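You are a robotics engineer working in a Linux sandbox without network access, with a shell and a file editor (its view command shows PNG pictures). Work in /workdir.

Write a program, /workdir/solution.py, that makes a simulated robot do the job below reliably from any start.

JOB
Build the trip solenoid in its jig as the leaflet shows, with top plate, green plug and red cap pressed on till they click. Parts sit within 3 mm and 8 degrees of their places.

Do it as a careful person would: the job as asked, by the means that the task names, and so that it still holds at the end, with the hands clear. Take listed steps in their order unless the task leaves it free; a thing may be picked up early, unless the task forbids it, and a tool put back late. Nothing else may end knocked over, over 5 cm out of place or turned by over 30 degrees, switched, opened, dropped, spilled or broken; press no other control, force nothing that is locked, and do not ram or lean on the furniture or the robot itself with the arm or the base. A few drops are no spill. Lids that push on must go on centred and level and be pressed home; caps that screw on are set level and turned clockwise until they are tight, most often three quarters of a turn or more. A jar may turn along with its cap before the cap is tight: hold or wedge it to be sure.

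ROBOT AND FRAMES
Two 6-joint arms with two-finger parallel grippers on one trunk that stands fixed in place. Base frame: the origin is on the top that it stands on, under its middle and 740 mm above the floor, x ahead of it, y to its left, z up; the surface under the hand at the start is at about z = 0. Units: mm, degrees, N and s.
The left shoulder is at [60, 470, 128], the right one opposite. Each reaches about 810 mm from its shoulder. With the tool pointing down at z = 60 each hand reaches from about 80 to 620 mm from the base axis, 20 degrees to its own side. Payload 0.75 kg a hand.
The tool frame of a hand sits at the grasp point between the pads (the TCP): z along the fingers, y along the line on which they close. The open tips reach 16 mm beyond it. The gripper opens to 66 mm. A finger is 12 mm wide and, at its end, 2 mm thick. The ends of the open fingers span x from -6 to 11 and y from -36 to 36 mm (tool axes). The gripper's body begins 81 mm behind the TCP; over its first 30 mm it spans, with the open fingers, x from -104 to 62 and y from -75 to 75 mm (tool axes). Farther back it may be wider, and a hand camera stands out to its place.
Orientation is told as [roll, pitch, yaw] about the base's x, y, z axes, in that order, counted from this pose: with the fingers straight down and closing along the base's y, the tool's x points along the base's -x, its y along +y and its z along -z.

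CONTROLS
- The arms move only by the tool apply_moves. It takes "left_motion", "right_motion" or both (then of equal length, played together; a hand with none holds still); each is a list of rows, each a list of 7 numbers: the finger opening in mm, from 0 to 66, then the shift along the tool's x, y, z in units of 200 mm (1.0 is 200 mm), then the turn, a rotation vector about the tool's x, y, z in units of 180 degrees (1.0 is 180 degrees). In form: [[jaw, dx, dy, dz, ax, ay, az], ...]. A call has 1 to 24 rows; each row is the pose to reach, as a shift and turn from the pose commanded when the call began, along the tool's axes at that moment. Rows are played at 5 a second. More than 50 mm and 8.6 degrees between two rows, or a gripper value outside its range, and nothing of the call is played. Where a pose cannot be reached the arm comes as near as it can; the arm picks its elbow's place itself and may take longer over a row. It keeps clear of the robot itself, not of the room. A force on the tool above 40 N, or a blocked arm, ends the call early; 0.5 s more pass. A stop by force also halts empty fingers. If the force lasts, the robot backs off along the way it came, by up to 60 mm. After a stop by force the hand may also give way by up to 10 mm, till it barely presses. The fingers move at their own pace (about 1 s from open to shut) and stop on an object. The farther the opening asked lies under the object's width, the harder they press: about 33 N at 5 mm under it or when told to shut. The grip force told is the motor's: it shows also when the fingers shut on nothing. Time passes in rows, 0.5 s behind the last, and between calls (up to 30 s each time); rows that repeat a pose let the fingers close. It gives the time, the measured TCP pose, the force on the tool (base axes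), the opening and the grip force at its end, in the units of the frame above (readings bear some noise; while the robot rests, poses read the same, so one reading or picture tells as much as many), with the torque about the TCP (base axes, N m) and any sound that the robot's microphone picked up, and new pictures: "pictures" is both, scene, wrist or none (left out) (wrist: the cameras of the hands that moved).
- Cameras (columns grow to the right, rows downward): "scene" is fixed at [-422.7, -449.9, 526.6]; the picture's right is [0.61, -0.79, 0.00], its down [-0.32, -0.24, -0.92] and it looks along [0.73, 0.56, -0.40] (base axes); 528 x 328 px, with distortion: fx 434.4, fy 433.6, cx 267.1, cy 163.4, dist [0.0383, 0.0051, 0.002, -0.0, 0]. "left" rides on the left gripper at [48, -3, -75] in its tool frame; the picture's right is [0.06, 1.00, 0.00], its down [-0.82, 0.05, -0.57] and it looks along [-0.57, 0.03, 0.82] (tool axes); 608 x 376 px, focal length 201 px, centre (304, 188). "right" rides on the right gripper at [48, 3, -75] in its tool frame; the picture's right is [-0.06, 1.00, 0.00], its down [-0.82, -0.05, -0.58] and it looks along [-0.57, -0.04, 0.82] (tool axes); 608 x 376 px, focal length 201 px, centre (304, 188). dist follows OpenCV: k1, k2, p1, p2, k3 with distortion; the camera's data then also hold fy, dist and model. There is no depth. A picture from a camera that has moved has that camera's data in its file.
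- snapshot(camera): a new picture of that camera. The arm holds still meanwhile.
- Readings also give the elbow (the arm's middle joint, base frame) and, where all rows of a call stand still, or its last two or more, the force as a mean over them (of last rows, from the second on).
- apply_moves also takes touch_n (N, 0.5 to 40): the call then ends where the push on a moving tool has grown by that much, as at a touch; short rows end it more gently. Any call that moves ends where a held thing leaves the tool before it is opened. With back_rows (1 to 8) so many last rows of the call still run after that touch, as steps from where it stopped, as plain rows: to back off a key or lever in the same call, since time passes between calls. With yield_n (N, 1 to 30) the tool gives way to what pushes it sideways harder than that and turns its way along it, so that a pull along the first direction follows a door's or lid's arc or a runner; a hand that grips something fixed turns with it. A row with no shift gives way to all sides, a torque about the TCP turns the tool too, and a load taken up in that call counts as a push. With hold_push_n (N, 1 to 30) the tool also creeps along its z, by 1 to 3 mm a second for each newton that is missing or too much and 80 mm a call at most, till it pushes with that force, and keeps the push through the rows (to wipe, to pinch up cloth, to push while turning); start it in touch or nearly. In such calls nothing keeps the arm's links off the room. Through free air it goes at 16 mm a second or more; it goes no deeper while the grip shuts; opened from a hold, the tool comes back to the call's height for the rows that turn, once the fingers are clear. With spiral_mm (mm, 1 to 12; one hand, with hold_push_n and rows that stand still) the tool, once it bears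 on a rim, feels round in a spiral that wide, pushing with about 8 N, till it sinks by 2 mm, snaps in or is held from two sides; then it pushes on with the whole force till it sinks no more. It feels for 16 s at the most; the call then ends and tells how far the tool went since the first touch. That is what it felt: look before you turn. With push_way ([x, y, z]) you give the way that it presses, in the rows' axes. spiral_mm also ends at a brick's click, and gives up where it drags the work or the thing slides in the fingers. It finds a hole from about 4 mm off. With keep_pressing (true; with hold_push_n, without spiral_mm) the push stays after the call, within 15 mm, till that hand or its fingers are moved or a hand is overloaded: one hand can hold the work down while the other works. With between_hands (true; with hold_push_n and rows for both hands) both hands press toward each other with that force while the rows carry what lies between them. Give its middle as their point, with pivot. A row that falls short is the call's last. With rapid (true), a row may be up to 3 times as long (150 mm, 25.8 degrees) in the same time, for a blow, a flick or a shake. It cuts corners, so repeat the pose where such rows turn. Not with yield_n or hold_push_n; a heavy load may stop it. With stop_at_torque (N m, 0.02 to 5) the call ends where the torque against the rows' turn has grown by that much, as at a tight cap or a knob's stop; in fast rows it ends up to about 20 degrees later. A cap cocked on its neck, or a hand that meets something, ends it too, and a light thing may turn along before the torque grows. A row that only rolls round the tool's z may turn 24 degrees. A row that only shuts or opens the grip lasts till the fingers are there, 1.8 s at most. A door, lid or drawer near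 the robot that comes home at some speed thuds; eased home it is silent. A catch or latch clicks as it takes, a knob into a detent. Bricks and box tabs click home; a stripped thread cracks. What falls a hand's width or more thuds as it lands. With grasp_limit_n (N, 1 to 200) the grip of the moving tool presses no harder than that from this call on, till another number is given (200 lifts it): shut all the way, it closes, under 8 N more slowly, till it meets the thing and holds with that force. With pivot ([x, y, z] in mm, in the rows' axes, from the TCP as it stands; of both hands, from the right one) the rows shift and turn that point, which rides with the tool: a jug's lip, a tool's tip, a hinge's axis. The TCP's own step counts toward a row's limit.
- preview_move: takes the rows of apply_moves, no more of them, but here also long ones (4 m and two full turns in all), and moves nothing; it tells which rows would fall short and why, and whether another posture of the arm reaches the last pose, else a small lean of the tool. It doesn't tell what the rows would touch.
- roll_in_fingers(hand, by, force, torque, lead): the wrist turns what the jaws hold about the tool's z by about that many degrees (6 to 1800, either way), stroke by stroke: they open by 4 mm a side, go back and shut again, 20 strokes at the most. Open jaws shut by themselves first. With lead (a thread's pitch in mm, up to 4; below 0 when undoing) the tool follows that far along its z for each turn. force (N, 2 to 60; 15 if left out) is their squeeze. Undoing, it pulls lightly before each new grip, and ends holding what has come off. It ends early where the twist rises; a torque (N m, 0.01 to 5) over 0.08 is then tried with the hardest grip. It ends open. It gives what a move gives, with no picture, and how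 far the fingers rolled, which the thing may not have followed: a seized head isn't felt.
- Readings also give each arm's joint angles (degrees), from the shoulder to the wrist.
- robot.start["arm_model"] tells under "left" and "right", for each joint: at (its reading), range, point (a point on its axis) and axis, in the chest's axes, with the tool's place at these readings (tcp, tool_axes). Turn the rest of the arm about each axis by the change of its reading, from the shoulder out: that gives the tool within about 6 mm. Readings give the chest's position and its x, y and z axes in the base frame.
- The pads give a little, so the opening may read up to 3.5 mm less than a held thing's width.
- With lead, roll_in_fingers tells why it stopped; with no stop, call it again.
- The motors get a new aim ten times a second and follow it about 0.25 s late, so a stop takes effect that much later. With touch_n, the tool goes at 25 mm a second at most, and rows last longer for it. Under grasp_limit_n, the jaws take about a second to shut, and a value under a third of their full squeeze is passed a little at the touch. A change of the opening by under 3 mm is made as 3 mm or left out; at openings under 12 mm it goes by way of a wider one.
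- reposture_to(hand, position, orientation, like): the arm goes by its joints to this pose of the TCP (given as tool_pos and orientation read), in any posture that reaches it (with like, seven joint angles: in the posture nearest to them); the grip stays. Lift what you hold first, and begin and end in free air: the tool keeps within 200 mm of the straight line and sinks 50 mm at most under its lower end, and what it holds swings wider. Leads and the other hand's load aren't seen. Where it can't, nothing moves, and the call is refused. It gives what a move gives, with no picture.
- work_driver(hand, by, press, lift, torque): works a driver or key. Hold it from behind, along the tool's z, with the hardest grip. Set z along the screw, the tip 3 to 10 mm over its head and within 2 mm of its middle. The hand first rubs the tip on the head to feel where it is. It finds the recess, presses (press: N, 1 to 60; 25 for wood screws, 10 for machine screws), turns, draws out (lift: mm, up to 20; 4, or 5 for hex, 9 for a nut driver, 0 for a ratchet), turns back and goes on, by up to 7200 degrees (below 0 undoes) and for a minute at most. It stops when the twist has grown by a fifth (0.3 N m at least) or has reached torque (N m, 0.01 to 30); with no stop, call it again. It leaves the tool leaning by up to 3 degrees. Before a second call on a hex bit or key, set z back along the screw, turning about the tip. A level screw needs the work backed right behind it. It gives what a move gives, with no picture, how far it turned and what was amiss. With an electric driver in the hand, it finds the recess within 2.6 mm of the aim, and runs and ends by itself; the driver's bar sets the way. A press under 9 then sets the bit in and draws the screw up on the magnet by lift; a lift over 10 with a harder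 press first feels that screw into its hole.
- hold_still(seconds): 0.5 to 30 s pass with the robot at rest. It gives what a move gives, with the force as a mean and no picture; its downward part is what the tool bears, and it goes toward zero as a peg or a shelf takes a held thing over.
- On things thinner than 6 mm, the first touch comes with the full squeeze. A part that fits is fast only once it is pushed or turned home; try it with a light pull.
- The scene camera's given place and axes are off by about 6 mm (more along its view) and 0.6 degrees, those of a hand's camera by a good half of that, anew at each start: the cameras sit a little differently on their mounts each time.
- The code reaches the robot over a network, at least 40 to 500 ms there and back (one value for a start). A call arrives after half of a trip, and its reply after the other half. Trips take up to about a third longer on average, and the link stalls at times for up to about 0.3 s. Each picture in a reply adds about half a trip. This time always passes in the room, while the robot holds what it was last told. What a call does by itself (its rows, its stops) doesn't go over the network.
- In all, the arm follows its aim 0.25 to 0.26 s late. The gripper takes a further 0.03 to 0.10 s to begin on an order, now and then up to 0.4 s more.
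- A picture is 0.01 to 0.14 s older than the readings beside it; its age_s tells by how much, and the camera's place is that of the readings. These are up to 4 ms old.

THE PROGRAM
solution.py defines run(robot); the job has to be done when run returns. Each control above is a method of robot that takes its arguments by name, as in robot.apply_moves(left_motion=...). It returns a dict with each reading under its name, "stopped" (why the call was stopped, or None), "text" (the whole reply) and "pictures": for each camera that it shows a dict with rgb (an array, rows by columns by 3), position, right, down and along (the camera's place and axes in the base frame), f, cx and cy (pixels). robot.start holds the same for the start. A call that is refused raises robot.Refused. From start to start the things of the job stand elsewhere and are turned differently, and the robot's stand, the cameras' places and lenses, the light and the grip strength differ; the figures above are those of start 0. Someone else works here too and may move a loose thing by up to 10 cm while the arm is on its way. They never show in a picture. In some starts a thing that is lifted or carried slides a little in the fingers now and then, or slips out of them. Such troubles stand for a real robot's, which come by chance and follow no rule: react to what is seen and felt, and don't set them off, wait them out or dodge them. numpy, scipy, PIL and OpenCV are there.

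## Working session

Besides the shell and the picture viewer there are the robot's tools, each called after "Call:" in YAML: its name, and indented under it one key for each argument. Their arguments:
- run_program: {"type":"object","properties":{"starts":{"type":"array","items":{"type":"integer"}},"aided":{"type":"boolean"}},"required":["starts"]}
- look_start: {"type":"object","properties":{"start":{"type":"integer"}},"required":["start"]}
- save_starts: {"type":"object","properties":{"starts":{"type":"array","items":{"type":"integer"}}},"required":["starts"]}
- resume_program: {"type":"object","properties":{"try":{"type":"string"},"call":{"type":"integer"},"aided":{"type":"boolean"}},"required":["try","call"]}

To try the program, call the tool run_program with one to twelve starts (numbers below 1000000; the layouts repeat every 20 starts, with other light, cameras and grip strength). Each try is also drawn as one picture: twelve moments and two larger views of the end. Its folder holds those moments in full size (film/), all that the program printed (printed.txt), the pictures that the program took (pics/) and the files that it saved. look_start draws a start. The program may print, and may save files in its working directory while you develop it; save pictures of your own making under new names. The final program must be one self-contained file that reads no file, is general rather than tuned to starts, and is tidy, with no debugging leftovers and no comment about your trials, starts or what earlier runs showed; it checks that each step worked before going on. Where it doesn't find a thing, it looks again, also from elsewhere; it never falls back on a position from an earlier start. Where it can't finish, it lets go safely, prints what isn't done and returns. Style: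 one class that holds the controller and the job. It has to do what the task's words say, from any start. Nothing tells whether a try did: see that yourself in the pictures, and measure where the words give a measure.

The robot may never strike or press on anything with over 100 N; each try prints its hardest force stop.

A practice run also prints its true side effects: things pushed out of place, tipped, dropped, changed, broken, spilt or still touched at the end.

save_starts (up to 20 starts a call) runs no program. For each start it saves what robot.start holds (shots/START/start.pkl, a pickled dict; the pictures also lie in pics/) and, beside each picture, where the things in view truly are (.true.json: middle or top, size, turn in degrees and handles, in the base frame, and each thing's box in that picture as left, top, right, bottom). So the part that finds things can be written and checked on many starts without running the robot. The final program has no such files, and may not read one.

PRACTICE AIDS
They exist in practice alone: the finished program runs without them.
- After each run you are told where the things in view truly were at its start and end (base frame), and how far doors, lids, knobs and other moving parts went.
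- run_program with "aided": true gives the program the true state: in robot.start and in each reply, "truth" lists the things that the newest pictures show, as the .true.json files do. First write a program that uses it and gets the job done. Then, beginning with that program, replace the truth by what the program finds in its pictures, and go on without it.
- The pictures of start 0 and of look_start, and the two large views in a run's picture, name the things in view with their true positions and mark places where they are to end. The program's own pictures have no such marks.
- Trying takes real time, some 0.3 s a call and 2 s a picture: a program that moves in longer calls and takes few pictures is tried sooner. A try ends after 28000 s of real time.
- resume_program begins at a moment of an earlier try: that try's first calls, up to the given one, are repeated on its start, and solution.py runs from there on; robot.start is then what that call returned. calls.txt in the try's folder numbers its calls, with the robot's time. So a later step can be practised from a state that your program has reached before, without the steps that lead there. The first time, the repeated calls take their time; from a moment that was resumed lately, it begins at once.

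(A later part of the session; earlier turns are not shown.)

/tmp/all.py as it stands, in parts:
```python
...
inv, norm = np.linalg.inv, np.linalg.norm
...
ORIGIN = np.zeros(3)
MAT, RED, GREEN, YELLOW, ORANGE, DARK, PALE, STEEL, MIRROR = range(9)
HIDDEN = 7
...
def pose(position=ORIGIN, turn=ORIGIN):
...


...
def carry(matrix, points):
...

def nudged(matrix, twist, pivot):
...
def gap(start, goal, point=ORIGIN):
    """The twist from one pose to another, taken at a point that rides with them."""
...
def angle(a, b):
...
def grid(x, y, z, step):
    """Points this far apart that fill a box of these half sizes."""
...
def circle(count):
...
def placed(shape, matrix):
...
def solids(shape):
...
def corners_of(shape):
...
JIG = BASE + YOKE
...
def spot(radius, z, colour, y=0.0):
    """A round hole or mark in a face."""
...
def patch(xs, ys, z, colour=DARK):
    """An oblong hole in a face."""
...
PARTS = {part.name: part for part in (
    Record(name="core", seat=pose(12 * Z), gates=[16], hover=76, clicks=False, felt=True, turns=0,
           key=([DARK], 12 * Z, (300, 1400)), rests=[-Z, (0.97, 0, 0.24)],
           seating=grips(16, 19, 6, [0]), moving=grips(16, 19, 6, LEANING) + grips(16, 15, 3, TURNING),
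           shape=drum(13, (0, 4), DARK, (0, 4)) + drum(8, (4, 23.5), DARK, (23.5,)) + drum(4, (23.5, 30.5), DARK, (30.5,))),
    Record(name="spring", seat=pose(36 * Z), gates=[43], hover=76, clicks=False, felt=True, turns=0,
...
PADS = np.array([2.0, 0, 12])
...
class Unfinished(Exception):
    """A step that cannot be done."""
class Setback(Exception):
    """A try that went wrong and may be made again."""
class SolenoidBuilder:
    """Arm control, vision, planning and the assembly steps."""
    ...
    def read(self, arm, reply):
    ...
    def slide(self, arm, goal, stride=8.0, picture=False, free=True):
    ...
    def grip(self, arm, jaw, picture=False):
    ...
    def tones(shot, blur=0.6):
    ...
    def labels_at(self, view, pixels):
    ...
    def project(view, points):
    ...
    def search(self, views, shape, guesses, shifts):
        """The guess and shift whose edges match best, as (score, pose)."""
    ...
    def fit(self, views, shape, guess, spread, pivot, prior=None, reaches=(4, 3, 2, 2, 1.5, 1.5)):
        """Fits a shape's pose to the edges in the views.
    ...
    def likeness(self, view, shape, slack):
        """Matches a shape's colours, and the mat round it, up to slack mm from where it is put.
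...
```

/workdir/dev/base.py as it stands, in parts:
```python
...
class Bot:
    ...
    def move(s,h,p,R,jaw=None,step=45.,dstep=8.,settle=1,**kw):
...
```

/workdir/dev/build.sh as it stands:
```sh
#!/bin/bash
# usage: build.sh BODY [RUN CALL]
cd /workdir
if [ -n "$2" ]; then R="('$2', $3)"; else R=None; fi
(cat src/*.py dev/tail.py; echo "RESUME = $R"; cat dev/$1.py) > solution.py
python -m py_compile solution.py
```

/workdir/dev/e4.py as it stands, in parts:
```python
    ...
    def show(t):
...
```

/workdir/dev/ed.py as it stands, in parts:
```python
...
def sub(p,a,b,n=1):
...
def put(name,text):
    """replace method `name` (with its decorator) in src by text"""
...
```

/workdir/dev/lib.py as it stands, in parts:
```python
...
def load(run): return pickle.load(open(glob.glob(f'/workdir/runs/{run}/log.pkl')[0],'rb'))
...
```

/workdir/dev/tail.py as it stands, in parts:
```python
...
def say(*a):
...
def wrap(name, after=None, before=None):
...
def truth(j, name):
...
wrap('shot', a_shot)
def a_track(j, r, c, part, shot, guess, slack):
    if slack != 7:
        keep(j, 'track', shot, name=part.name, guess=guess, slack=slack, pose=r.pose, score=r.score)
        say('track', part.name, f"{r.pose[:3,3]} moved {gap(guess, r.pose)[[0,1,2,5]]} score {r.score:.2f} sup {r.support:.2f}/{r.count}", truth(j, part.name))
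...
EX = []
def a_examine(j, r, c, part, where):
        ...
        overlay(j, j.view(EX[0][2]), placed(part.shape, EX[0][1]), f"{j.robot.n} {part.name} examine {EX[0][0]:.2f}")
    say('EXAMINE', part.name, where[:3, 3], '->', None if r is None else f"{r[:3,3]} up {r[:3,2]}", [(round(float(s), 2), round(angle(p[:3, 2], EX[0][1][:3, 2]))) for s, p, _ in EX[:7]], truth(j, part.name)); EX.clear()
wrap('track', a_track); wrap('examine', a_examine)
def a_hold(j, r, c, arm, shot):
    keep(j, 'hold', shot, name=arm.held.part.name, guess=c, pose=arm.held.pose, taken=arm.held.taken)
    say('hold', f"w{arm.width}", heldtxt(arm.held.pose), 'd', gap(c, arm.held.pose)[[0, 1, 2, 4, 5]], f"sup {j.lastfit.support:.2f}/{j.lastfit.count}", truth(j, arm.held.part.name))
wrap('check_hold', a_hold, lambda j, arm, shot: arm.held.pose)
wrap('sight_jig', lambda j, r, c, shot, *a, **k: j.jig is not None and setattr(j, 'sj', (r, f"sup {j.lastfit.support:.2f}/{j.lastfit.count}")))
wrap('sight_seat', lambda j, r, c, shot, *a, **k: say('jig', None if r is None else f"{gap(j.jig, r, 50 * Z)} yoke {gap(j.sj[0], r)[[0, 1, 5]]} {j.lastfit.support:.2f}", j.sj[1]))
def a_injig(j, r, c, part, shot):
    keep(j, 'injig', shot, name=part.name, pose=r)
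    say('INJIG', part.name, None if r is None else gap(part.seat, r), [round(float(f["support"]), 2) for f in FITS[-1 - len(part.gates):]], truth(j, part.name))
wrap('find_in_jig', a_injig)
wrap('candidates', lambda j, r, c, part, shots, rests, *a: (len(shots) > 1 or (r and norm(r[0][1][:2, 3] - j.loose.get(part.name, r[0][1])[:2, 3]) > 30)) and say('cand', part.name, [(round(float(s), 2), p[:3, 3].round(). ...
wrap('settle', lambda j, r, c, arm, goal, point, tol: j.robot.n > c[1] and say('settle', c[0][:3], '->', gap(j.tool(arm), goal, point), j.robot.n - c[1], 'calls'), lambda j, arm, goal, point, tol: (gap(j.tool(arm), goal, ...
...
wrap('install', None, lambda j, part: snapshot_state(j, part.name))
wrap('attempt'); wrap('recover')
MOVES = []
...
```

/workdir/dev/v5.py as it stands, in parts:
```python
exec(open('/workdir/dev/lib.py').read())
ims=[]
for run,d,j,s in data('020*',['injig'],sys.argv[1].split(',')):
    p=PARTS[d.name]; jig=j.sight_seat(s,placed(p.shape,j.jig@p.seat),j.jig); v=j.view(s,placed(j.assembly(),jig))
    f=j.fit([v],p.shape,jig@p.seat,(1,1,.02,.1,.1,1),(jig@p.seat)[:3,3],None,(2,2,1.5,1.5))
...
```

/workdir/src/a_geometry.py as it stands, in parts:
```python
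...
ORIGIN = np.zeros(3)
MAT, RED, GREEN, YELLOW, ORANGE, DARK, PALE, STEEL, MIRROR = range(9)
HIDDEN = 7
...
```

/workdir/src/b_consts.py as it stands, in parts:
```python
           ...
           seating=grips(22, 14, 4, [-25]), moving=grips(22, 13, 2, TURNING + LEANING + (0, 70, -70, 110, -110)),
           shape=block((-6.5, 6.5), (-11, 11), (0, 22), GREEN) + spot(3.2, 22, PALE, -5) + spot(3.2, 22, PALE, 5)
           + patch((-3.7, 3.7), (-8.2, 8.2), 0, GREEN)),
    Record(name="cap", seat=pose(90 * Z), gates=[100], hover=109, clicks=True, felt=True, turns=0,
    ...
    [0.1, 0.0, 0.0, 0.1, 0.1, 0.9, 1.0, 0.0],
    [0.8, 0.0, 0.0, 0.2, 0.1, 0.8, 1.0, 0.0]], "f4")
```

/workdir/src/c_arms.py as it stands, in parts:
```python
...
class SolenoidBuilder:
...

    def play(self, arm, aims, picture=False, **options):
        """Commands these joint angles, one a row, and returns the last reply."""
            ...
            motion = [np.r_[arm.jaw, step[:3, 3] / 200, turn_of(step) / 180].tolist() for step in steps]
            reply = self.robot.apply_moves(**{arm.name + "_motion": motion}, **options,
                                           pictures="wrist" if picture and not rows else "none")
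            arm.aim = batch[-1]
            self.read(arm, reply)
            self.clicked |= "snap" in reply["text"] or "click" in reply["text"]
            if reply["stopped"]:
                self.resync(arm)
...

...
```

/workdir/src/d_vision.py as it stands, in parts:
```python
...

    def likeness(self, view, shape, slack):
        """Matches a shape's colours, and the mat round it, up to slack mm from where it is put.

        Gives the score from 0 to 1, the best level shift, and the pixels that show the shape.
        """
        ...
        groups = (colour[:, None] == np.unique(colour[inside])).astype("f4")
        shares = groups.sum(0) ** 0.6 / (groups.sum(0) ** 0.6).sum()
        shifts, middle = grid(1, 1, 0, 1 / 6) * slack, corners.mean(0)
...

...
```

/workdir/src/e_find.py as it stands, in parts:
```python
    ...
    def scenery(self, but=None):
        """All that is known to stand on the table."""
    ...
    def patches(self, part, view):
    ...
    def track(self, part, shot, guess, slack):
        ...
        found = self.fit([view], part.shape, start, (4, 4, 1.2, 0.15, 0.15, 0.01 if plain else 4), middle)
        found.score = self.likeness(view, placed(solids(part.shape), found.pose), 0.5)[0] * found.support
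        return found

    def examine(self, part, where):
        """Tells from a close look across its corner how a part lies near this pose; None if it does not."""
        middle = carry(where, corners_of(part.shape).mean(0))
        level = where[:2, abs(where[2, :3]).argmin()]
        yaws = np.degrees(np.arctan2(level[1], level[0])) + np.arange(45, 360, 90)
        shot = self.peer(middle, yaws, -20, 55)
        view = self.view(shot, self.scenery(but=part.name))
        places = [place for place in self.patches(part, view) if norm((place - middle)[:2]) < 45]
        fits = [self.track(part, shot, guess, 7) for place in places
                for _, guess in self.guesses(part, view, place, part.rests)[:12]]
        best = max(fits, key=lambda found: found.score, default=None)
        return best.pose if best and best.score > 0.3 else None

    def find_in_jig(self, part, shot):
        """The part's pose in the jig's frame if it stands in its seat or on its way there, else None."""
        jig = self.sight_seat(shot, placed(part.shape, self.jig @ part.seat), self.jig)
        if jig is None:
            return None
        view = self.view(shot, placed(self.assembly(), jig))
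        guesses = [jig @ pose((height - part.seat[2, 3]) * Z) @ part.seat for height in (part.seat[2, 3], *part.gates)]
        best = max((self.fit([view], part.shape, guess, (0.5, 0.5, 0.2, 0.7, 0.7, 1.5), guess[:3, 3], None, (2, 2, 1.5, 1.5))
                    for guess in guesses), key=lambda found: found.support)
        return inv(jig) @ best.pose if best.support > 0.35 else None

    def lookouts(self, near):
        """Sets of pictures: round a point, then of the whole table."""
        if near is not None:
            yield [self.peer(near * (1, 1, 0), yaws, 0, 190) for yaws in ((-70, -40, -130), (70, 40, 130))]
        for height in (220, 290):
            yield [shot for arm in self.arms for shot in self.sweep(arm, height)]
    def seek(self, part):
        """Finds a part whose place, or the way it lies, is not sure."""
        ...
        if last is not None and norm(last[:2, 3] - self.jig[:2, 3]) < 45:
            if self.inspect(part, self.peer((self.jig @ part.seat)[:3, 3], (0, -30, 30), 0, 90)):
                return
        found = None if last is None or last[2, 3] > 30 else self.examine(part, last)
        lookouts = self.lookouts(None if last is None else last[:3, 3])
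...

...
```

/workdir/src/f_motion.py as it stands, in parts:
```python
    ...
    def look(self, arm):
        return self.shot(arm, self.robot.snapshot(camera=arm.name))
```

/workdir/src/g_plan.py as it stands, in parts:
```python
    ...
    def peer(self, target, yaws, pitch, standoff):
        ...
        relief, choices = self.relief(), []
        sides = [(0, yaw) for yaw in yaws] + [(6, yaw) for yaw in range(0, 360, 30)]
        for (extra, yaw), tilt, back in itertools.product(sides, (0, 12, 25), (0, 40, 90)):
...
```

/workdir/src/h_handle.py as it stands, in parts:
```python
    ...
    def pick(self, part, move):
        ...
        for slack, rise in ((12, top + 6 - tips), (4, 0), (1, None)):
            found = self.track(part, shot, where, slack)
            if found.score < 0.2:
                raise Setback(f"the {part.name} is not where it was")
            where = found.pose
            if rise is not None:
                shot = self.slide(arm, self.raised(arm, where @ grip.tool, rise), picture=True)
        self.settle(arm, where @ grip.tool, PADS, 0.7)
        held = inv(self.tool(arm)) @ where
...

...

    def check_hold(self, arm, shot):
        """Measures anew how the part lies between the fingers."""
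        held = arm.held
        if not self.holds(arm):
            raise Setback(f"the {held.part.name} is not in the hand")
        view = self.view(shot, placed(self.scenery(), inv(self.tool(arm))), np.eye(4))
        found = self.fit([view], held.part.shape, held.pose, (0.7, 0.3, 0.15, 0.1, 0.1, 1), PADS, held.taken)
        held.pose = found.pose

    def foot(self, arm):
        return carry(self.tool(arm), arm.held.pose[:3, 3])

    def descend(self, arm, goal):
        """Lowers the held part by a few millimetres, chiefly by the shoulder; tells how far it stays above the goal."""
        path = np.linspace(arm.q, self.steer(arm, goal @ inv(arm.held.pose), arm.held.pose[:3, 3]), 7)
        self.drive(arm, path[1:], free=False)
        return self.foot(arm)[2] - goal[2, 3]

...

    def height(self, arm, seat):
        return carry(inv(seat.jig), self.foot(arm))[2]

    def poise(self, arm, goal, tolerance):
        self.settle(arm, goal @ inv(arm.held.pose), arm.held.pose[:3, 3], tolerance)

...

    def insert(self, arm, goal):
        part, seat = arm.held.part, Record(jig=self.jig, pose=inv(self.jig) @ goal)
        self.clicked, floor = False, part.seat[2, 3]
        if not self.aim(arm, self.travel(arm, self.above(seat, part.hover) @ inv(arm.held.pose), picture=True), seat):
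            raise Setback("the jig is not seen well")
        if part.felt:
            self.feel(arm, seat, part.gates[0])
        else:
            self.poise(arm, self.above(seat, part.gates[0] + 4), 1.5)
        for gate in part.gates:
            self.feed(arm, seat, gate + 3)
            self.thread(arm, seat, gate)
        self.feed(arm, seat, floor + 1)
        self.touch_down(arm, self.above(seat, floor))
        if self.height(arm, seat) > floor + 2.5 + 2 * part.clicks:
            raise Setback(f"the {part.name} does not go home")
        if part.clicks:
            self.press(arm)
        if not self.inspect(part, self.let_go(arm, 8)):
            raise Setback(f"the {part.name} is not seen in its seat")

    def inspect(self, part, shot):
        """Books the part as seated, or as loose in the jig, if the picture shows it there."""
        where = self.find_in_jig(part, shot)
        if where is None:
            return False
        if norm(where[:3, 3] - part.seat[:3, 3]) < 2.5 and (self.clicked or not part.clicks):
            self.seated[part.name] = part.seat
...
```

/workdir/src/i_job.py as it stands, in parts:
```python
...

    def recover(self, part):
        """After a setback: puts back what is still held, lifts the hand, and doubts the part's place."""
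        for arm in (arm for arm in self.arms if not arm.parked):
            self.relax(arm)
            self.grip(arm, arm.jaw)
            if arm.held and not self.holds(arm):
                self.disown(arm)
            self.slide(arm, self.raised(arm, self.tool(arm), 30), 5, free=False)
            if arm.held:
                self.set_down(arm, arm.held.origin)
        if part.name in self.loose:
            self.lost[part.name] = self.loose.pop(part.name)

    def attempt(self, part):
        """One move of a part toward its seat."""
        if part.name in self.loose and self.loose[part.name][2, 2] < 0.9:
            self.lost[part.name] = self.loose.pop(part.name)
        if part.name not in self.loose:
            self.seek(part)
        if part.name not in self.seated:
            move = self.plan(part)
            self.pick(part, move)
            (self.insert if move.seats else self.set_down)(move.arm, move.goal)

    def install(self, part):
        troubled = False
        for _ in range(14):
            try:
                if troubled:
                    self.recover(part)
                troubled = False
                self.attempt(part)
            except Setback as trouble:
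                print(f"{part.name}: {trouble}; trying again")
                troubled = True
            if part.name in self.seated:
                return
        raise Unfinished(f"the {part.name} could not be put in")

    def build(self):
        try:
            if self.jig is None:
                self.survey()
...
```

View /workdir/pics/m.png

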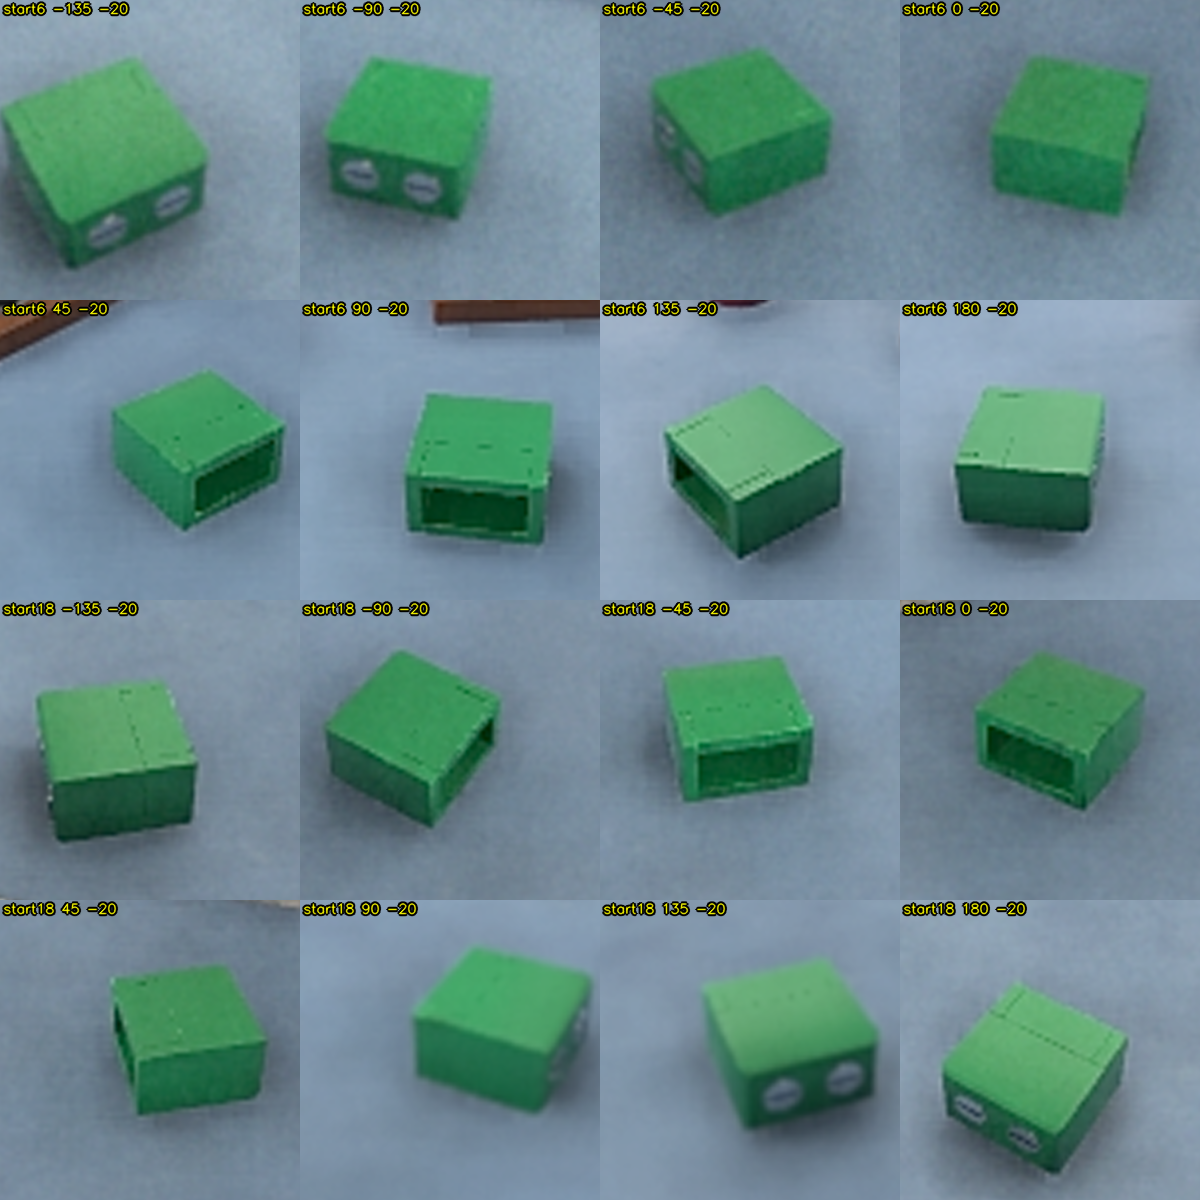

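```bash
cd /workdir; cp -r src dev/src_ctx4
cat > /tmp/e1.py <<'E'
import sys; sys.path.insert(0,'/workdir/dev')
from ed import *
sub('a_geometry','MAT, RED, GREEN, YELLOW, ORANGE, DARK, PALE, STEEL, MIRROR = range(9)','MAT, RED, GREEN, YELLOW, ORANGE, DARK, PALE, STEEL, MIRROR, SHADE = range(10)')
sub('b_consts','spot(3.2, 22, PALE, -5) + spot(3.2, 22, PALE, 5)','spot(3.2, 22, MIRROR, -5) + spot(3.2, 22, MIRROR, 5)')
sub('b_consts','patch((-3.7, 3.7), (-8.2, 8.2), 0, GREEN)','patch((-3.7, 3.7), (-8.2, 8.2), 0, SHADE)')
sub('b_consts','''    [0.8, 0.0, 0.0, 0.2, 0.1, 0.8, 1.0, 0.0]], "f4")''','''    [0.8, 0.0, 0.0, 0.2, 0.1, 0.8, 1.0, 0.0],
    [0.0, 0.0, 1.0, 0.1, 0.0, 1.0, 0.0, 0.0]], "f4")''')
sub('d_vision','def likeness(self, view, shape, slack):','def likeness(self, view, shape, slack, by_area=0.6):')
sub('d_vision','''        Gives the score from 0''','''        Each colour counts by this power of its area. Gives the score from 0''')
sub('d_vision','shares = groups.sum(0) ** 0.6 / (groups.sum(0) ** 0.6).sum()','shares = groups.sum(0) ** by_area / (groups.sum(0) ** by_area).sum()')
put('track','''
    def track(self, part, shot, guess, slack, level=None):
        """Fits a loose part near where it is thought to be, with a score from its colours and edges.

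        Level is the height at which it is known to rest, if that is not the guess's.
        """
        view = self.view(shot, self.scenery(but=part.name))
        score, shift, _ = self.likeness(view, placed(solids(part.shape), guess), slack)
        guess = pose(shift * (slack > 2)) @ guess
        middle = carry(guess, corners_of(part.shape).mean(0))
        plain = part.turns == 0 and abs(guess[2, 2]) > 0.99
        turns = [0] if plain else np.linspace(-1.2, 1.2, 9) * slack
        _, start = self.search([view], part.shape, [nudged(guess, np.r_[ORIGIN, turn * Z], middle) for turn in turns],
                               grid(1, 1, 0, 1 / 6) * min(slack, 3))
        prior = start if level is None else pose((level - start[2, 3]) * Z) @ start
        found = self.fit([view], part.shape, start, (4, 4, 0.6, 0.15, 0.15, 0.01 if plain else 4), middle, prior)
        found.score = self.likeness(view, placed(solids(part.shape), found.pose), 0.5, 0.2)[0] * found.support
        return found
''')
sub('h_handle','found = self.track(part, shot, where, slack)','found = self.track(part, shot, where, slack, move.start[2, 3])')
sub('e_find','''        return best.pose if best and best.score > 0.3 else None''','''        if best is None or best.score < 0.3:
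            return None
        return pose(-carry(best.pose, corners_of(part.shape))[:, 2].min() * Z) @ best.pose''')
sub('/workdir/dev/tail.py','def a_track(j, r, c, part, shot, guess, slack):','def a_track(j, r, c, part, shot, guess, slack, level=None):')
sub('/workdir/dev/tail.py','slack=slack, pose','slack=slack, level=level, pose')
E
python /tmp/e1.py
cat > dev/v6.py <<'E'
exec(open('/workdir/dev/lib.py').read())
st=load('011_start21')[0]
ims=[]
for run in ('019_start6','019_start18'):
    j=SolenoidBuilder(Record(start=st)); j.arms,j.jig,j.leaflet,j.loose,out=load(run)
    for name,yaw,pitch,s,w in out:
        if name!='plug': continue
        part=PARTS[name]; j.peer=lambda *a,**k:s
        F=[]; tr=SolenoidBuilder.track
        def t(*a): r=tr(j,*a); F.append(r); return r
        j.track=t
        t0=time.time(); r=j.examine(part,w); F.sort(key=lambda f:-f.score)
        alt=[f for f in F if angle(f.pose[:3,2],F[0].pose[:3,2])>30]
        v=j.view(s); face=abs(carry(inv(r),v.camera[:3,3])-11*Z); 
        print(run,yaw,r[:3,2],f'{F[0].score:.2f} sup {F[0].support:.2f} alt {alt[0].score:.2f} {angle(alt[0].pose[:3,2],F[0].pose[:3,2]):.0f}', 'view az',round(np.degrees(np.arctan2(face[1],face[2]))),f'{time.time()-t0:.1f}s')
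E
python dev/v6.py
```

```text
019_start6 -135 [ 0.21  0.98 -0.  ] 0.55 sup 0.69 alt 0.53 180 view az 23 1.3s
019_start6 -90 [0.19 0.98 0.  ] 0.57 sup 0.67 alt 0.53 91 view az 17 1.3s
019_start6 -45 [-0.26 -0.97  0.  ] 0.68 sup 0.75 alt 0.63 178 view az 63 1.2s
019_start6 0 [0.22 0.98 0.  ] 0.63 sup 0.66 alt 0.61 177 view az 77 1.1s
019_start6 45 [ 0.21  0.98 -0.  ] 0.92 sup 0.96 alt 0.78 90 view az 38 1.1s
019_start6 90 [ 0.21  0.98 -0.  ] 0.93 sup 0.96 alt 0.83 90 view az 7 1.1s
019_start6 135 [ 0.21  0.98 -0.  ] 0.86 sup 0.93 alt 0.73 90 view az 56 1.2s
019_start6 180 [ 0.21  0.98 -0.  ] 0.74 sup 0.82 alt 0.73 180 view az 77 1.1s
019_start18 -135 [-0.88  0.48  0.  ] 0.80 sup 0.88 alt 0.72 179 view az 79 1.1s
019_start18 -90 [ 0.87 -0.49  0.  ] 0.73 sup 0.76 alt 0.61 91 view az 54 1.1s
019_start18 -45 [-0.49 -0.87  0.  ] 0.84 sup 0.89 alt 0.81 90 view az 77 1.1s
019_start18 0 [ 0.88 -0.48 -0.  ] 0.85 sup 0.88 alt 0.72 90 view az 29 1.1s
019_start18 45 [ 0.87 -0.5   0.  ] 0.77 sup 0.81 alt 0.67 90 view az 74 1.1s
019_start18 90 [ 0.86 -0.51 -0.  ] 0.45 sup 0.56 alt 0.45 89 view az 67 1.1s
019_start18 135 [ 0.88 -0.48 -0.  ] 0.52 sup 0.63 alt 0.46 180 view az 21 1.1s
019_start18 180 [-0.87  0.49  0.  ] 0.75 sup 0.84 alt 0.73 90 view az 32 1.2s
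```

```bash
cd /workdir; cat > /tmp/e2.py <<'E'
import sys; sys.path.insert(0,'/workdir/dev')
from ed import *
sub('d_vision','def likeness(self, view, shape, slack, by_area=0.6):','def likeness(self, view, shape, slack):')
sub('d_vision','''        Each colour counts by this power of its area. Gives the score from 0''','''        Gives the score from 0''')
sub('d_vision','shares = groups.sum(0) ** by_area / (groups.sum(0) ** by_area).sum()','shares = groups.sum(0) ** 0.6 / (groups.sum(0) ** 0.6).sum()')
sub('a_geometry','MIRROR, SHADE = range(10)','MIRROR = range(9)')
sub('b_consts','0, SHADE)','0, GREEN)')
sub('b_consts',''',
    [0.0, 0.0, 1.0, 0.1, 0.0, 1.0, 0.0, 0.0]], "f4")''','], "f4")')
sub('e_find','''found.pose), 0.5, 0.2)[0] * found.support
        return found
''','''found.pose), 0.5)[0] * found.support
        if part.name == "plug":
            found.score *= self.screws(view, found.pose)
        return found

    def screws(self, view, where):
        """Up to 2 where the plug's screws show as this pose has them, down to 0 where they fail to, else 1."""
        if angle(view.camera[:3, 3] - carry(where, 22 * Z), where[:3, 2]) > 74:
            return 1.0
        heads = np.vstack([1.5 * circle(8) + (0, y, 22.4) for y in (-5, 5)])
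        face = grid(1, 1, 0, 1)[[0, 1, 2, 6, 7, 8]] * (4.2, 8.5, 0) + 22 * Z
        heads, face = (self.labels_at(view, self.project(view, carry(where, points))) for points in (heads, face))
        return 2 * np.mean((heads != GREEN) & (heads != HIDDEN)) * np.mean((face == GREEN) | (face == HIDDEN))
''')
E
python /tmp/e2.py; python dev/v6.py
```

```text
019_start6 -135 [ 0.21  0.98 -0.  ] 1.18 sup 0.69 alt 0.57 179 view az 23 1.2s
019_start6 -90 [0.19 0.98 0.  ] 1.21 sup 0.67 alt 0.53 180 view az 17 1.1s
019_start6 -45 [ 0.22  0.98 -0.  ] 1.14 sup 0.75 alt 0.71 178 view az 61 1.1s
019_start6 0 [0.23 0.97 0.  ] 0.66 sup 0.67 alt 0.66 176 view az 76 1.1s
019_start6 45 [ 0.21  0.98 -0.  ] 0.90 sup 0.96 alt 0.80 180 view az 38 1.1s
019_start6 90 [-0.2  -0.98  0.  ] 1.38 sup 0.83 alt 0.88 90 view az 7 1.1s
019_start6 135 [ 0.21  0.98 -0.  ] 0.86 sup 0.93 alt 0.72 90 view az 56 1.1s
019_start6 180 [-0.21 -0.98 -0.  ] 0.78 sup 0.88 alt 0.74 180 view az 77 1.1s
019_start18 -135 [-0.88  0.48  0.  ] 0.82 sup 0.88 alt 0.79 179 view az 79 1.1s
019_start18 -90 [ 0.87 -0.49  0.  ] 0.74 sup 0.76 alt 0.61 91 view az 54 1.1s
019_start18 -45 [-0.49 -0.87  0.  ] 0.87 sup 0.89 alt 0.81 90 view az 77 1.1s
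019_start18 0 [ 0.88 -0.48 -0.  ] 0.84 sup 0.88 alt 0.72 90 view az 29 1.1s
019_start18 45 [ 0.87 -0.5   0.  ] 0.79 sup 0.81 alt 0.67 90 view az 74 1.1s
019_start18 90 [-0.89  0.47  0.  ] 0.54 sup 0.58 alt 0.49 177 view az 70 1.1s
019_start18 135 [ 0.88 -0.48 -0.  ] 0.72 sup 0.63 alt 0.47 180 view az 21 1.1s
019_start18 180 [ 0.88 -0.48 -0.  ] 1.46 sup 0.91 alt 0.77 180 view az 32 1.1s
```

```bash
cd /workdir; cat > /tmp/e2.py <<'E'
import sys; sys.path.insert(0,'/workdir/dev')
from ed import *
put('screws','''
    def screws(self, view, where):
        """Up to 2 where the plug's screws show as this pose has them, down to 0 where they fail to, else 1."""
        if angle(view.camera[:3, 3] - carry(where, 22 * Z), where[:3, 2]) > 74:
            return 1.0
        heads = [1.6 * circle(12) + (0, y, 22.5) for y in (-5, 5)]
        face = [circle(12) * (1.2, 0.5, 0) + (x, 0, 22) for x in (-3.5, 3.5)]
        pixels = self.project(view, carry(where, heads + face)).astype("f4")
        paleness = cv2.remap(self.tones(view.shot), pixels, None, cv2.INTER_LINEAR)[..., ::2].mean((1, 2))
        self.dbg = paleness[:2].min() / (paleness[2:].max() + 0.01)
        return np.clip(paleness[:2].min() / (paleness[2:].max() + 0.01) - 1.02, 0, 0.16) / 0.08
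''')
E
python /tmp/e2.py; sed -i 's/def t(\*a): r=tr(j,\*a); F.append(r); return r/def t(*a): j.dbg=0; r=tr(j,*a); r.dbg=round(float(j.dbg),2); F.append(r); return r/; s/f.{time.time()-t0:.1f}s.)/[f.dbg for f in F])/' dev/v6.py; python dev/v6.py
```

```text
019_start6 -135 [ 0.21  0.98 -0.  ] 1.18 sup 0.69 alt 0.57 179 view az 23 [1.49, 0.0, 0.0, 0.0, 0.0, 0.0, 0.0, 0.0, 0.0, 0.0, 0.0, 0.0]
019_start6 -90 [0.19 0.98 0.  ] 1.21 sup 0.67 alt 0.53 180 view az 17 [1.52, 0.0, 0.0, 0.0, 0.0, 0.0, 0.0, 0.0, 0.0, 0.0, 0.0, 0.0]
019_start6 -45 [-0.26 -0.97  0.  ] 0.71 sup 0.76 alt 0.61 90 view az 63 [0.0, 0.0, 0.0, 0.0, 0.0, 0.0, 1.08, 0.0, 0.0, 1.06, 0.0, 0.0]
019_start6 0 [0.23 0.97 0.  ] 0.66 sup 0.67 alt 0.66 176 view az 76 [0.0, 0.0, 0.0, 0.0, 0.0, 0.0, 0.0, 0.0, 0.0, 0.0, 0.0, 0.0]
019_start6 45 [ 0.21  0.98 -0.  ] 0.90 sup 0.96 alt 0.78 90 view az 38 [0.0, 0.0, 0.0, 0.0, 0.0, 0.0, 0.0, 0.0, 0.0, 0.0, 0.54, 0.54]
019_start6 90 [-0.98  0.2   0.  ] 0.88 sup 0.98 alt 0.86 90 view az 83 [0.0, 0.0, 0.0, 0.0, 0.0, 0.0, 0.0, 0.0, 0.0, 0.0, 0.0, 0.53]
019_start6 135 [ 0.21  0.98 -0.  ] 0.86 sup 0.93 alt 0.72 90 view az 56 [0.0, 0.0, 0.0, 0.0, 0.0, 0.0, 0.0, 0.0, 0.0, 0.0, 0.0, 0.0]
019_start6 180 [-0.21 -0.98 -0.  ] 0.78 sup 0.88 alt 0.74 180 view az 77 [0.0, 0.0, 0.0, 0.0, 0.0, 0.0, 0.0, 0.0, 0.0, 0.0, 0.0, 0.0]
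019_start18 -135 [-0.88  0.48  0.  ] 0.82 sup 0.88 alt 0.79 179 view az 79 [0.0, 0.0, 0.0, 0.0, 0.0, 0.0, 0.0, 0.0, 0.0, 0.0, 0.0, 0.0]
019_start18 -90 [ 0.87 -0.49  0.  ] 0.74 sup 0.76 alt 0.61 91 view az 54 [0.0, 0.0, 0.0, 0.0, 0.0, 0.0, 0.0, 0.0, 0.0, 0.0, 0.0, 0.0]
019_start18 -45 [-0.49 -0.87  0.  ] 0.87 sup 0.89 alt 0.81 90 view az 77 [0.0, 0.0, 0.0, 0.0, 0.0, 0.0, 0.0, 0.0, 0.0, 0.0, 0.0, 0.0]
019_start18 0 [ 0.88 -0.48 -0.  ] 0.84 sup 0.88 alt 0.72 90 view az 29 [0.0, 0.0, 0.0, 0.0, 0.0, 0.0, 0.0, 0.0, 0.0, 0.0, 0.0, 0.89]
019_start18 45 [ 0.87 -0.5   0.  ] 0.79 sup 0.81 alt 0.67 90 view az 74 [0.0, 0.0, 0.0, 0.0, 0.0, 0.0, 0.0, 0.0, 0.0, 0.0, 0.0, 0.0]
019_start18 90 [-0.89  0.47  0.  ] 0.54 sup 0.58 alt 0.49 177 view az 70 [0.0, 0.0, 0.0, 0.0, 0.0, 0.0, 0.0, 0.0, 0.0, 0.0, 0.0, 0.0]
019_start18 135 [ 0.88 -0.48 -0.  ] 1.08 sup 0.63 alt 0.47 180 view az 21 [1.68, 0.0, 0.0, 0.0, 0.0, 0.0, 0.0, 0.0, 0.0, 0.0, 0.0, 0.0]
019_start18 180 [ 0.88 -0.48 -0.  ] 1.56 sup 0.91 alt 0.77 180 view az 32 [1.27, 0.0, 0.0, 0.0, 0.0, 0.0, 0.0, 0.0, 0.0, 0.0, 0.0, 0.0]
```

```bash
cd /workdir; cat > /tmp/e2.py <<'E'
import sys; sys.path.insert(0,'/workdir/dev')
from ed import *
sub('e_find','''        if part.name == "plug":
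            found.score *= self.screws(view, found.pose)
''','')
put('screws','''
    def screws(self, view, where):
        """How much less green than the rest the plug's screw end is, if it lies at this pose: 0 to 1."""
        if angle(view.camera[:3, 3] - carry(where, 22 * Z), where[:3, 2]) > 70:
            return 0.0
        points = [circle(24) * (1.5, 1.5, 0) + (0, y, 22.3) for y in (-5, 5)] + [4 * circle(24) + 11 * Z]
        pixels = self.project(view, carry(where, points)).astype("f4")
        green = np.log(cv2.remap(self.tones(view.shot), pixels, None, cv2.INTER_LINEAR) + 0.02) @ (-0.5, 1, -0.5)
        return 1 - green[:2].mean(1).max() / max(np.percentile(green[2], 70), 0.1)
''')
E
python /tmp/e2.py; cat >> dev/v6.py <<'E'
        print('      ',[round(float(j.screws(v,r@pose(11*Z,t*X)@pose(-11*Z))),2) for t in (0,90,180,270)])
E
sed -i 's/,\[f.dbg for f in F\])/)/' dev/v6.py; python dev/v6.py | paste - -
```

```text
019_start6 -135 [ 0.21  0.98 -0.  ] 0.59 sup 0.69 alt 0.57 179 view az 23	       [0.87, 0.0, 0.0, 0.0]
019_start6 -90 [0.19 0.98 0.  ] 0.60 sup 0.67 alt 0.53 180 view az 17	       [0.92, 0.0, 0.0, 0.0]
019_start6 -45 [-0.26 -0.97  0.  ] 0.71 sup 0.76 alt 0.68 178 view az 63	       [0.0, -0.3, 0.0, 0.0]
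019_start6 0 [0.23 0.97 0.  ] 0.66 sup 0.67 alt 0.66 176 view az 76	       [0.0, 0.0, 0.0, -0.24]
019_start6 45 [ 0.21  0.98 -0.  ] 0.90 sup 0.96 alt 0.78 90 view az 38	       [0.0, 0.0, -1.85, -0.05]
019_start6 90 [-0.98  0.2   0.  ] 0.88 sup 0.98 alt 0.86 90 view az 83	       [0.0, 0.0, 0.0, -1.84]
019_start6 135 [ 0.21  0.98 -0.  ] 0.86 sup 0.93 alt 0.72 90 view az 56	       [0.0, -0.71, -3.44, 0.0]
019_start6 180 [-0.21 -0.98 -0.  ] 0.78 sup 0.88 alt 0.74 180 view az 77	       [0.0, 0.0, 0.0, -0.6]
019_start18 -135 [-0.88  0.48  0.  ] 0.82 sup 0.88 alt 0.79 179 view az 79	       [0.0, -0.39, 0.0, 0.0]
019_start18 -90 [ 0.87 -0.49  0.  ] 0.74 sup 0.76 alt 0.61 91 view az 54	       [0.0, 0.0, 0.0, 0.14]
019_start18 -45 [-0.49 -0.87  0.  ] 0.87 sup 0.89 alt 0.81 90 view az 77	       [0.0, -1.0, 0.0, 0.0]
019_start18 0 [ 0.88 -0.48 -0.  ] 0.84 sup 0.88 alt 0.72 90 view az 29	       [0.0, 0.0, -1.25, 0.0]
019_start18 45 [ 0.87 -0.5   0.  ] 0.79 sup 0.81 alt 0.67 90 view az 74	       [0.0, -0.34, 0.0, 0.0]
019_start18 90 [-0.89  0.47  0.  ] 0.54 sup 0.58 alt 0.49 177 view az 70	       [0.0, 0.0, 0.0, -0.14]
019_start18 135 [ 0.88 -0.48 -0.  ] 0.54 sup 0.63 alt 0.47 180 view az 21	       [0.91, 0.0, 0.0, 0.0]
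019_start18 180 [ 0.88 -0.48 -0.  ] 0.78 sup 0.91 alt 0.77 180 view az 32	       [0.78, 0.0, 0.0, 0.0]
```

```bash
cd /workdir; cat > /tmp/e3.py <<'E'
import sys; sys.path.insert(0,'/workdir/dev')
from ed import *
put('screws','''
    def screws_show(self, view, where):
        """Whether the plug's screws are seen where this pose has them, as spots that are not green."""
        points = [1.5 * circle(24) + (0, y, 22.3) for y in (-5, 5)] + [4 * circle(24) + 11 * Z]
        pixels = self.project(view, carry(where, points)).astype("f4")
        green = np.log(cv2.remap(self.tones(view.shot), pixels, None, cv2.INTER_LINEAR) + 0.02) @ (-0.5, 1, -0.5)
        return (angle(view.camera[:3, 3] - carry(where, 22 * Z), where[:3, 2]) < 74
                and green[:2].mean(1).max() < 0.6 * np.percentile(green[2], 70))
''')
put('examine','''
    def examine(self, part, where):
        """Tells from close looks across its corner how a part lies near this pose; None if it does not.

        The plug is looked at from the far side too if its screws do not show.
        """
        behind = None
        for _ in range(2):
            middle = carry(where, corners_of(part.shape).mean(0))
            level = where[:2, abs(where[2, :3]).argmin()]
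            yaws = np.degrees(np.arctan2(level[1], level[0])) + np.arange(45, 360, 90)
            if behind is not None:
                yaws = [max(yaws, key=lambda yaw: carry(pose(turn=yaw * Z), X) @ -behind)]
            view = self.view(self.peer(middle, yaws, -20, 55), self.scenery(but=part.name))
            places = [place for place in self.patches(part, view) if norm((place - middle)[:2]) < 45]
            fits = [self.track(part, view.shot, guess, 7) for place in places
                    for _, guess in self.guesses(part, view, place, part.rests)[:12]]
            best = max(fits, key=lambda found: found.score, default=None)
            if best is None or best.score < 0.3:
                return None if behind is None else where
            where = pose(-carry(best.pose, corners_of(part.shape))[:, 2].min() * Z) @ best.pose
            if part.name != "plug":
                break
            for turn in (0, 90, 180, 270):
                if self.screws_show(view, best.pose @ pose(11 * Z, turn * X) @ pose(-11 * Z)):
                    return where @ pose(11 * Z, turn * X) @ pose(-11 * Z)
            behind = middle - view.camera[:3, 3]
        return where
''')
sub('g_plan','''sides = [(0, yaw) for yaw in yaws] + [(6, yaw) for yaw in range(0, 360, 30)]''',
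 '''sides = [(0, yaw) for yaw in yaws] + [(5 if turn % 90 == 0 else 8, yaws[0] + turn) for turn in range(30, 360, 30)]''')
sub('c_arms','''            reply = self.robot.apply_moves(**{arm.name + "_motion": motion}, **options,
                                           pictures="wrist" if picture and not rows else "none")
            arm.aim = batch[-1]
            self.read(arm, reply)
            self.clicked |= "snap" in reply["text"] or "click" in reply["text"]
''','''            reply = self.ask(self.robot.apply_moves, **{arm.name + "_motion": motion},
                             pictures="wrist" if picture and not rows else "none")
            arm.aim = batch[-1]
            self.read(arm, reply)
''')
sub('c_arms','''    def play(self, arm, aims, picture=False, **options):''','''    def ask(self, control, **arguments):
        """Calls one of the robot's controls and listens for a click."""
        try:
            reply = control(**arguments)
        except self.robot.Refused as refusal:
            raise Setback(f"a call was refused: {refusal}") from None
        self.clicked |= any(line.startswith("heard") and ("snap" in line or "click" in line)
                            for line in reply["text"].splitlines())
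        return reply

    def play(self, arm, aims, picture=False):''')
sub('f_motion','self.robot.snapshot(camera=arm.name)','self.ask(self.robot.snapshot, camera=arm.name)')
put('check_hold','''
    def check_hold(self, arm, shot):
        """Measures anew how the part lies between the fingers, in which it may have slid down."""
        held, tool = arm.held, self.tool(arm)
        if not self.holds(arm):
            raise Setback(f"the {held.part.name} is not in the hand")
        view, shape = self.view(shot, placed(self.scenery(), inv(tool)), np.eye(4)), held.part.shape
        found = self.fit([view], shape, held.pose, (0.7, 0.3, 0.15, 0.1, 0.1, 1), PADS, held.taken)
        drops = np.outer(np.arange(-2, 18, 0.5), -tool[2, :3] * (1, 0, 1))
        guesses = [nudged(held.pose, np.r_[ORIGIN, turn * Z], PADS) for turn in (0, -3, 3, -6, 6)[:1 + 4 * (held.part.turns > 0)]]
        start = self.search([view], shape, guesses, drops)[1]
        slid = self.fit([view], shape, start, (0.4, 0.3, 0.7, 0.1, 0.3, 1), PADS)
        self.dbg = (found, slid, start)
        if slid.support > found.support + 0.08:
            found, held.taken = slid, slid.pose
        held.pose = found.pose
''')
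put('height','''
    def height(self, arm, seat):
        """How high the held part's foot is in the jig. A part that has clicked is home."""
        return seat.pose[2, 3] if self.clicked else carry(inv(seat.jig), self.foot(arm))[2]
''')
put('insert','''
    def insert(self, arm, goal):
        part, seat = arm.held.part, Record(jig=self.jig, pose=inv(self.jig) @ goal)
        floor = part.seat[2, 3]
        if not self.aim(arm, self.travel(arm, self.above(seat, part.hover) @ inv(arm.held.pose), picture=True), seat):
            raise Setback("the jig is not seen well")
        if part.felt:
            self.feel(arm, seat, part.gates[0])
        else:
            self.poise(arm, self.above(seat, part.gates[0] + 4), 1.5)
        for gate in part.gates:
            self.feed(arm, seat, gate + 3)
            self.thread(arm, seat, gate)
        self.feed(arm, seat, floor + 1)
        if not self.clicked:
            self.touch_down(arm, self.above(seat, floor))
        if self.height(arm, seat) > floor + 2.5 + 2 * part.clicks:
            raise Setback(f"the {part.name} does not go home")
        if part.clicks:
            self.press(arm)
            self.seated[part.name] = part.seat
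        shot = self.let_go(arm, 8)
        if not part.clicks:
            if self.find_in_jig(part, shot, [floor]) is None:
                raise Setback(f"the {part.name} is not seen in its seat")
            self.seated[part.name] = part.seat
''')
put('inspect','')
put('find_in_jig','''
    def find_in_jig(self, part, shot, heights):
        """The part's pose in the jig's frame if it stands at one of these heights over its seat, else None."""
        jig = self.sight_seat(shot, placed(part.shape, self.jig @ part.seat), self.jig)
        if jig is None:
            return None
        view = self.view(shot, placed(self.assembly(but=part.name), jig))
        guesses = [jig @ pose((height - part.seat[2, 3]) * Z) @ part.seat for height in heights]
        best = max((self.fit([view], part.shape, guess, (0.5, 0.5, 0.2, 0.7, 0.7, 1.5), guess[:3, 3], None, (2, 2, 1.5, 1.5))
                    for guess in guesses), key=lambda found: found.support)
        return inv(jig) @ best.pose if best.support > 0.35 else None
''')
put('assembly','''
    def assembly(self, mount=JIG, but=None):
        """The jig, or the yoke alone, with the parts that sit in it, in the jig's frame."""
        return sum((placed(PARTS[name].shape, seat) for name, seat in self.seated.items() if name != but), mount)
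''')
sub('e_find','''            if self.inspect(part, self.peer((self.jig @ part.seat)[:3, 3], (0, -30, 30), 0, 90)):
                return
''','''            shot = self.peer((self.jig @ part.seat)[:3, 3], (0, -30, 30), 0, 90)
            where = self.find_in_jig(part, shot, [part.seat[2, 3] + 1.5 * part.clicks, *part.gates])
            if where is not None and not part.clicks and norm(where[:3, 3] - part.seat[:3, 3]) < 2.5:
                self.seated[part.name] = part.seat
            elif where is not None:
                self.loose[part.name] = self.jig @ where
            if where is not None:
                return
''')
sub('h_handle','''            where = found.pose
''','''            where = found.pose
            if part.name == "plug" and move.seats and slack == 4 and not self.screws_show(self.view(shot), where):
                raise Setback("the plug's screws are not up")
''')
put('recover','''
    def recover(self, part):
        """After a setback: puts back what is still held, lifts the hand, and doubts the part's place."""
        for arm in (arm for arm in self.arms if not arm.parked):
            self.relax(arm)
            if arm.held and self.clicked:
                self.seated[part.name] = part.seat
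                self.let_go(arm, 8)
            self.grip(arm, arm.jaw)
            if arm.held and not self.holds(arm):
                self.disown(arm)
            self.slide(arm, self.raised(arm, self.tool(arm), 30), 5, free=False)
            if arm.held:
                self.set_down(arm, arm.held.origin)
        if part.name in self.loose:
            self.lost[part.name] = self.loose.pop(part.name)
''')
put('attempt','''
    def attempt(self, part):
        """One move of a part toward its seat."""
        if part.name not in self.loose:
            self.seek(part)
        if part.name not in self.seated:
            move = self.plan(part)
            self.pick(part, move)
            self.clicked = False
            (self.insert if move.seats else self.set_down)(move.arm, move.goal)
''')
put('install','''
    def install(self, part):
        troubled = self.clicked = False
        if part.name in self.loose and self.loose[part.name][2, 2] < 0.9:
            self.lost[part.name] = self.loose.pop(part.name)
        for _ in range(14):
            try:
                if troubled:
                    self.recover(part)
                troubled = False
                if part.name in self.seated:
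                    return
                self.attempt(part)
            except Setback as trouble:
                print(f"{part.name}: {trouble}; trying again")
                troubled = True
        raise Unfinished(f"the {part.name} could not be put in")
''')
T='/workdir/dev/tail.py'
sub(T,'def a_injig(j, r, c, part, shot):','def a_injig(j, r, c, part, shot, heights):')
sub(T,'FITS[-1 - len(part.gates):]','FITS[-len(heights):]')
sub(T,'''f"sup {j.lastfit.support:.2f}/{j.lastfit.count}", truth(j, arm.held.part.name))''','''f"sup {j.dbg[0].support:.2f}/{j.dbg[0].count} slid {j.dbg[1].support:.2f} {gap(c, j.dbg[1].pose)[[0, 2, 4, 5]]}", 'SLID' * (j.dbg[1].pose is arm.held.pose), truth(j, arm.held.part.name))''')
sub(T,"wrap('attempt');","wrap('screws_show', lambda j, r, *a: r and say('screws show')); wrap('attempt');")
sub(T,"[(round(float(s), 2), p[:3, 3].round().tolist()) for s, p in r[:4]]","[(round(float(s), 2), *p[:2, 3].round().astype(int).tolist()) for s, p in r[:4]]")
sub(T,"[(round(float(s), 2), round(angle(p[:3, 2], EX[0][1][:3, 2]))) for s, p, _ in EX[:7]]","[(round(float(s), 2), round(angle(p[:3, 2], EX[0][1][:3, 2]))) for s, p, _ in EX[:5]]")
E
python /tmp/e3.py; grep -n "heard" runs/020_start0/trace.txt; dev/build.sh body1; python dev/v6.py 2>&1 | head -3
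```

```text
219:[232]        TEXT heard: snap
298:[315]        TEXT heard: snap
341:[355]        TEXT heard: snap
019_start6 -135 [ 0.21  0.98 -0.  ] 0.59 sup 0.69 alt 0.57 179 view az 23
Traceback (most recent call last):
  File "/workdir/dev/v6.py", line 16, in <module>
```

```bash
cd /workdir; python - <<'E'
import sys; sys.path.insert(0,'/workdir/dev')
from ed import *
sub('c_arms','''        self.clicked |= any(line.startswith("heard") and ("snap" in line or "click" in line)
                            for line in reply["text"].splitlines())
''','''        sounds = reply["text"].partition("heard")[2]
        self.clicked |= "snap" in sounds or "click" in sounds
''')
E
dev/build.sh body1
```

```text
(no output)
```

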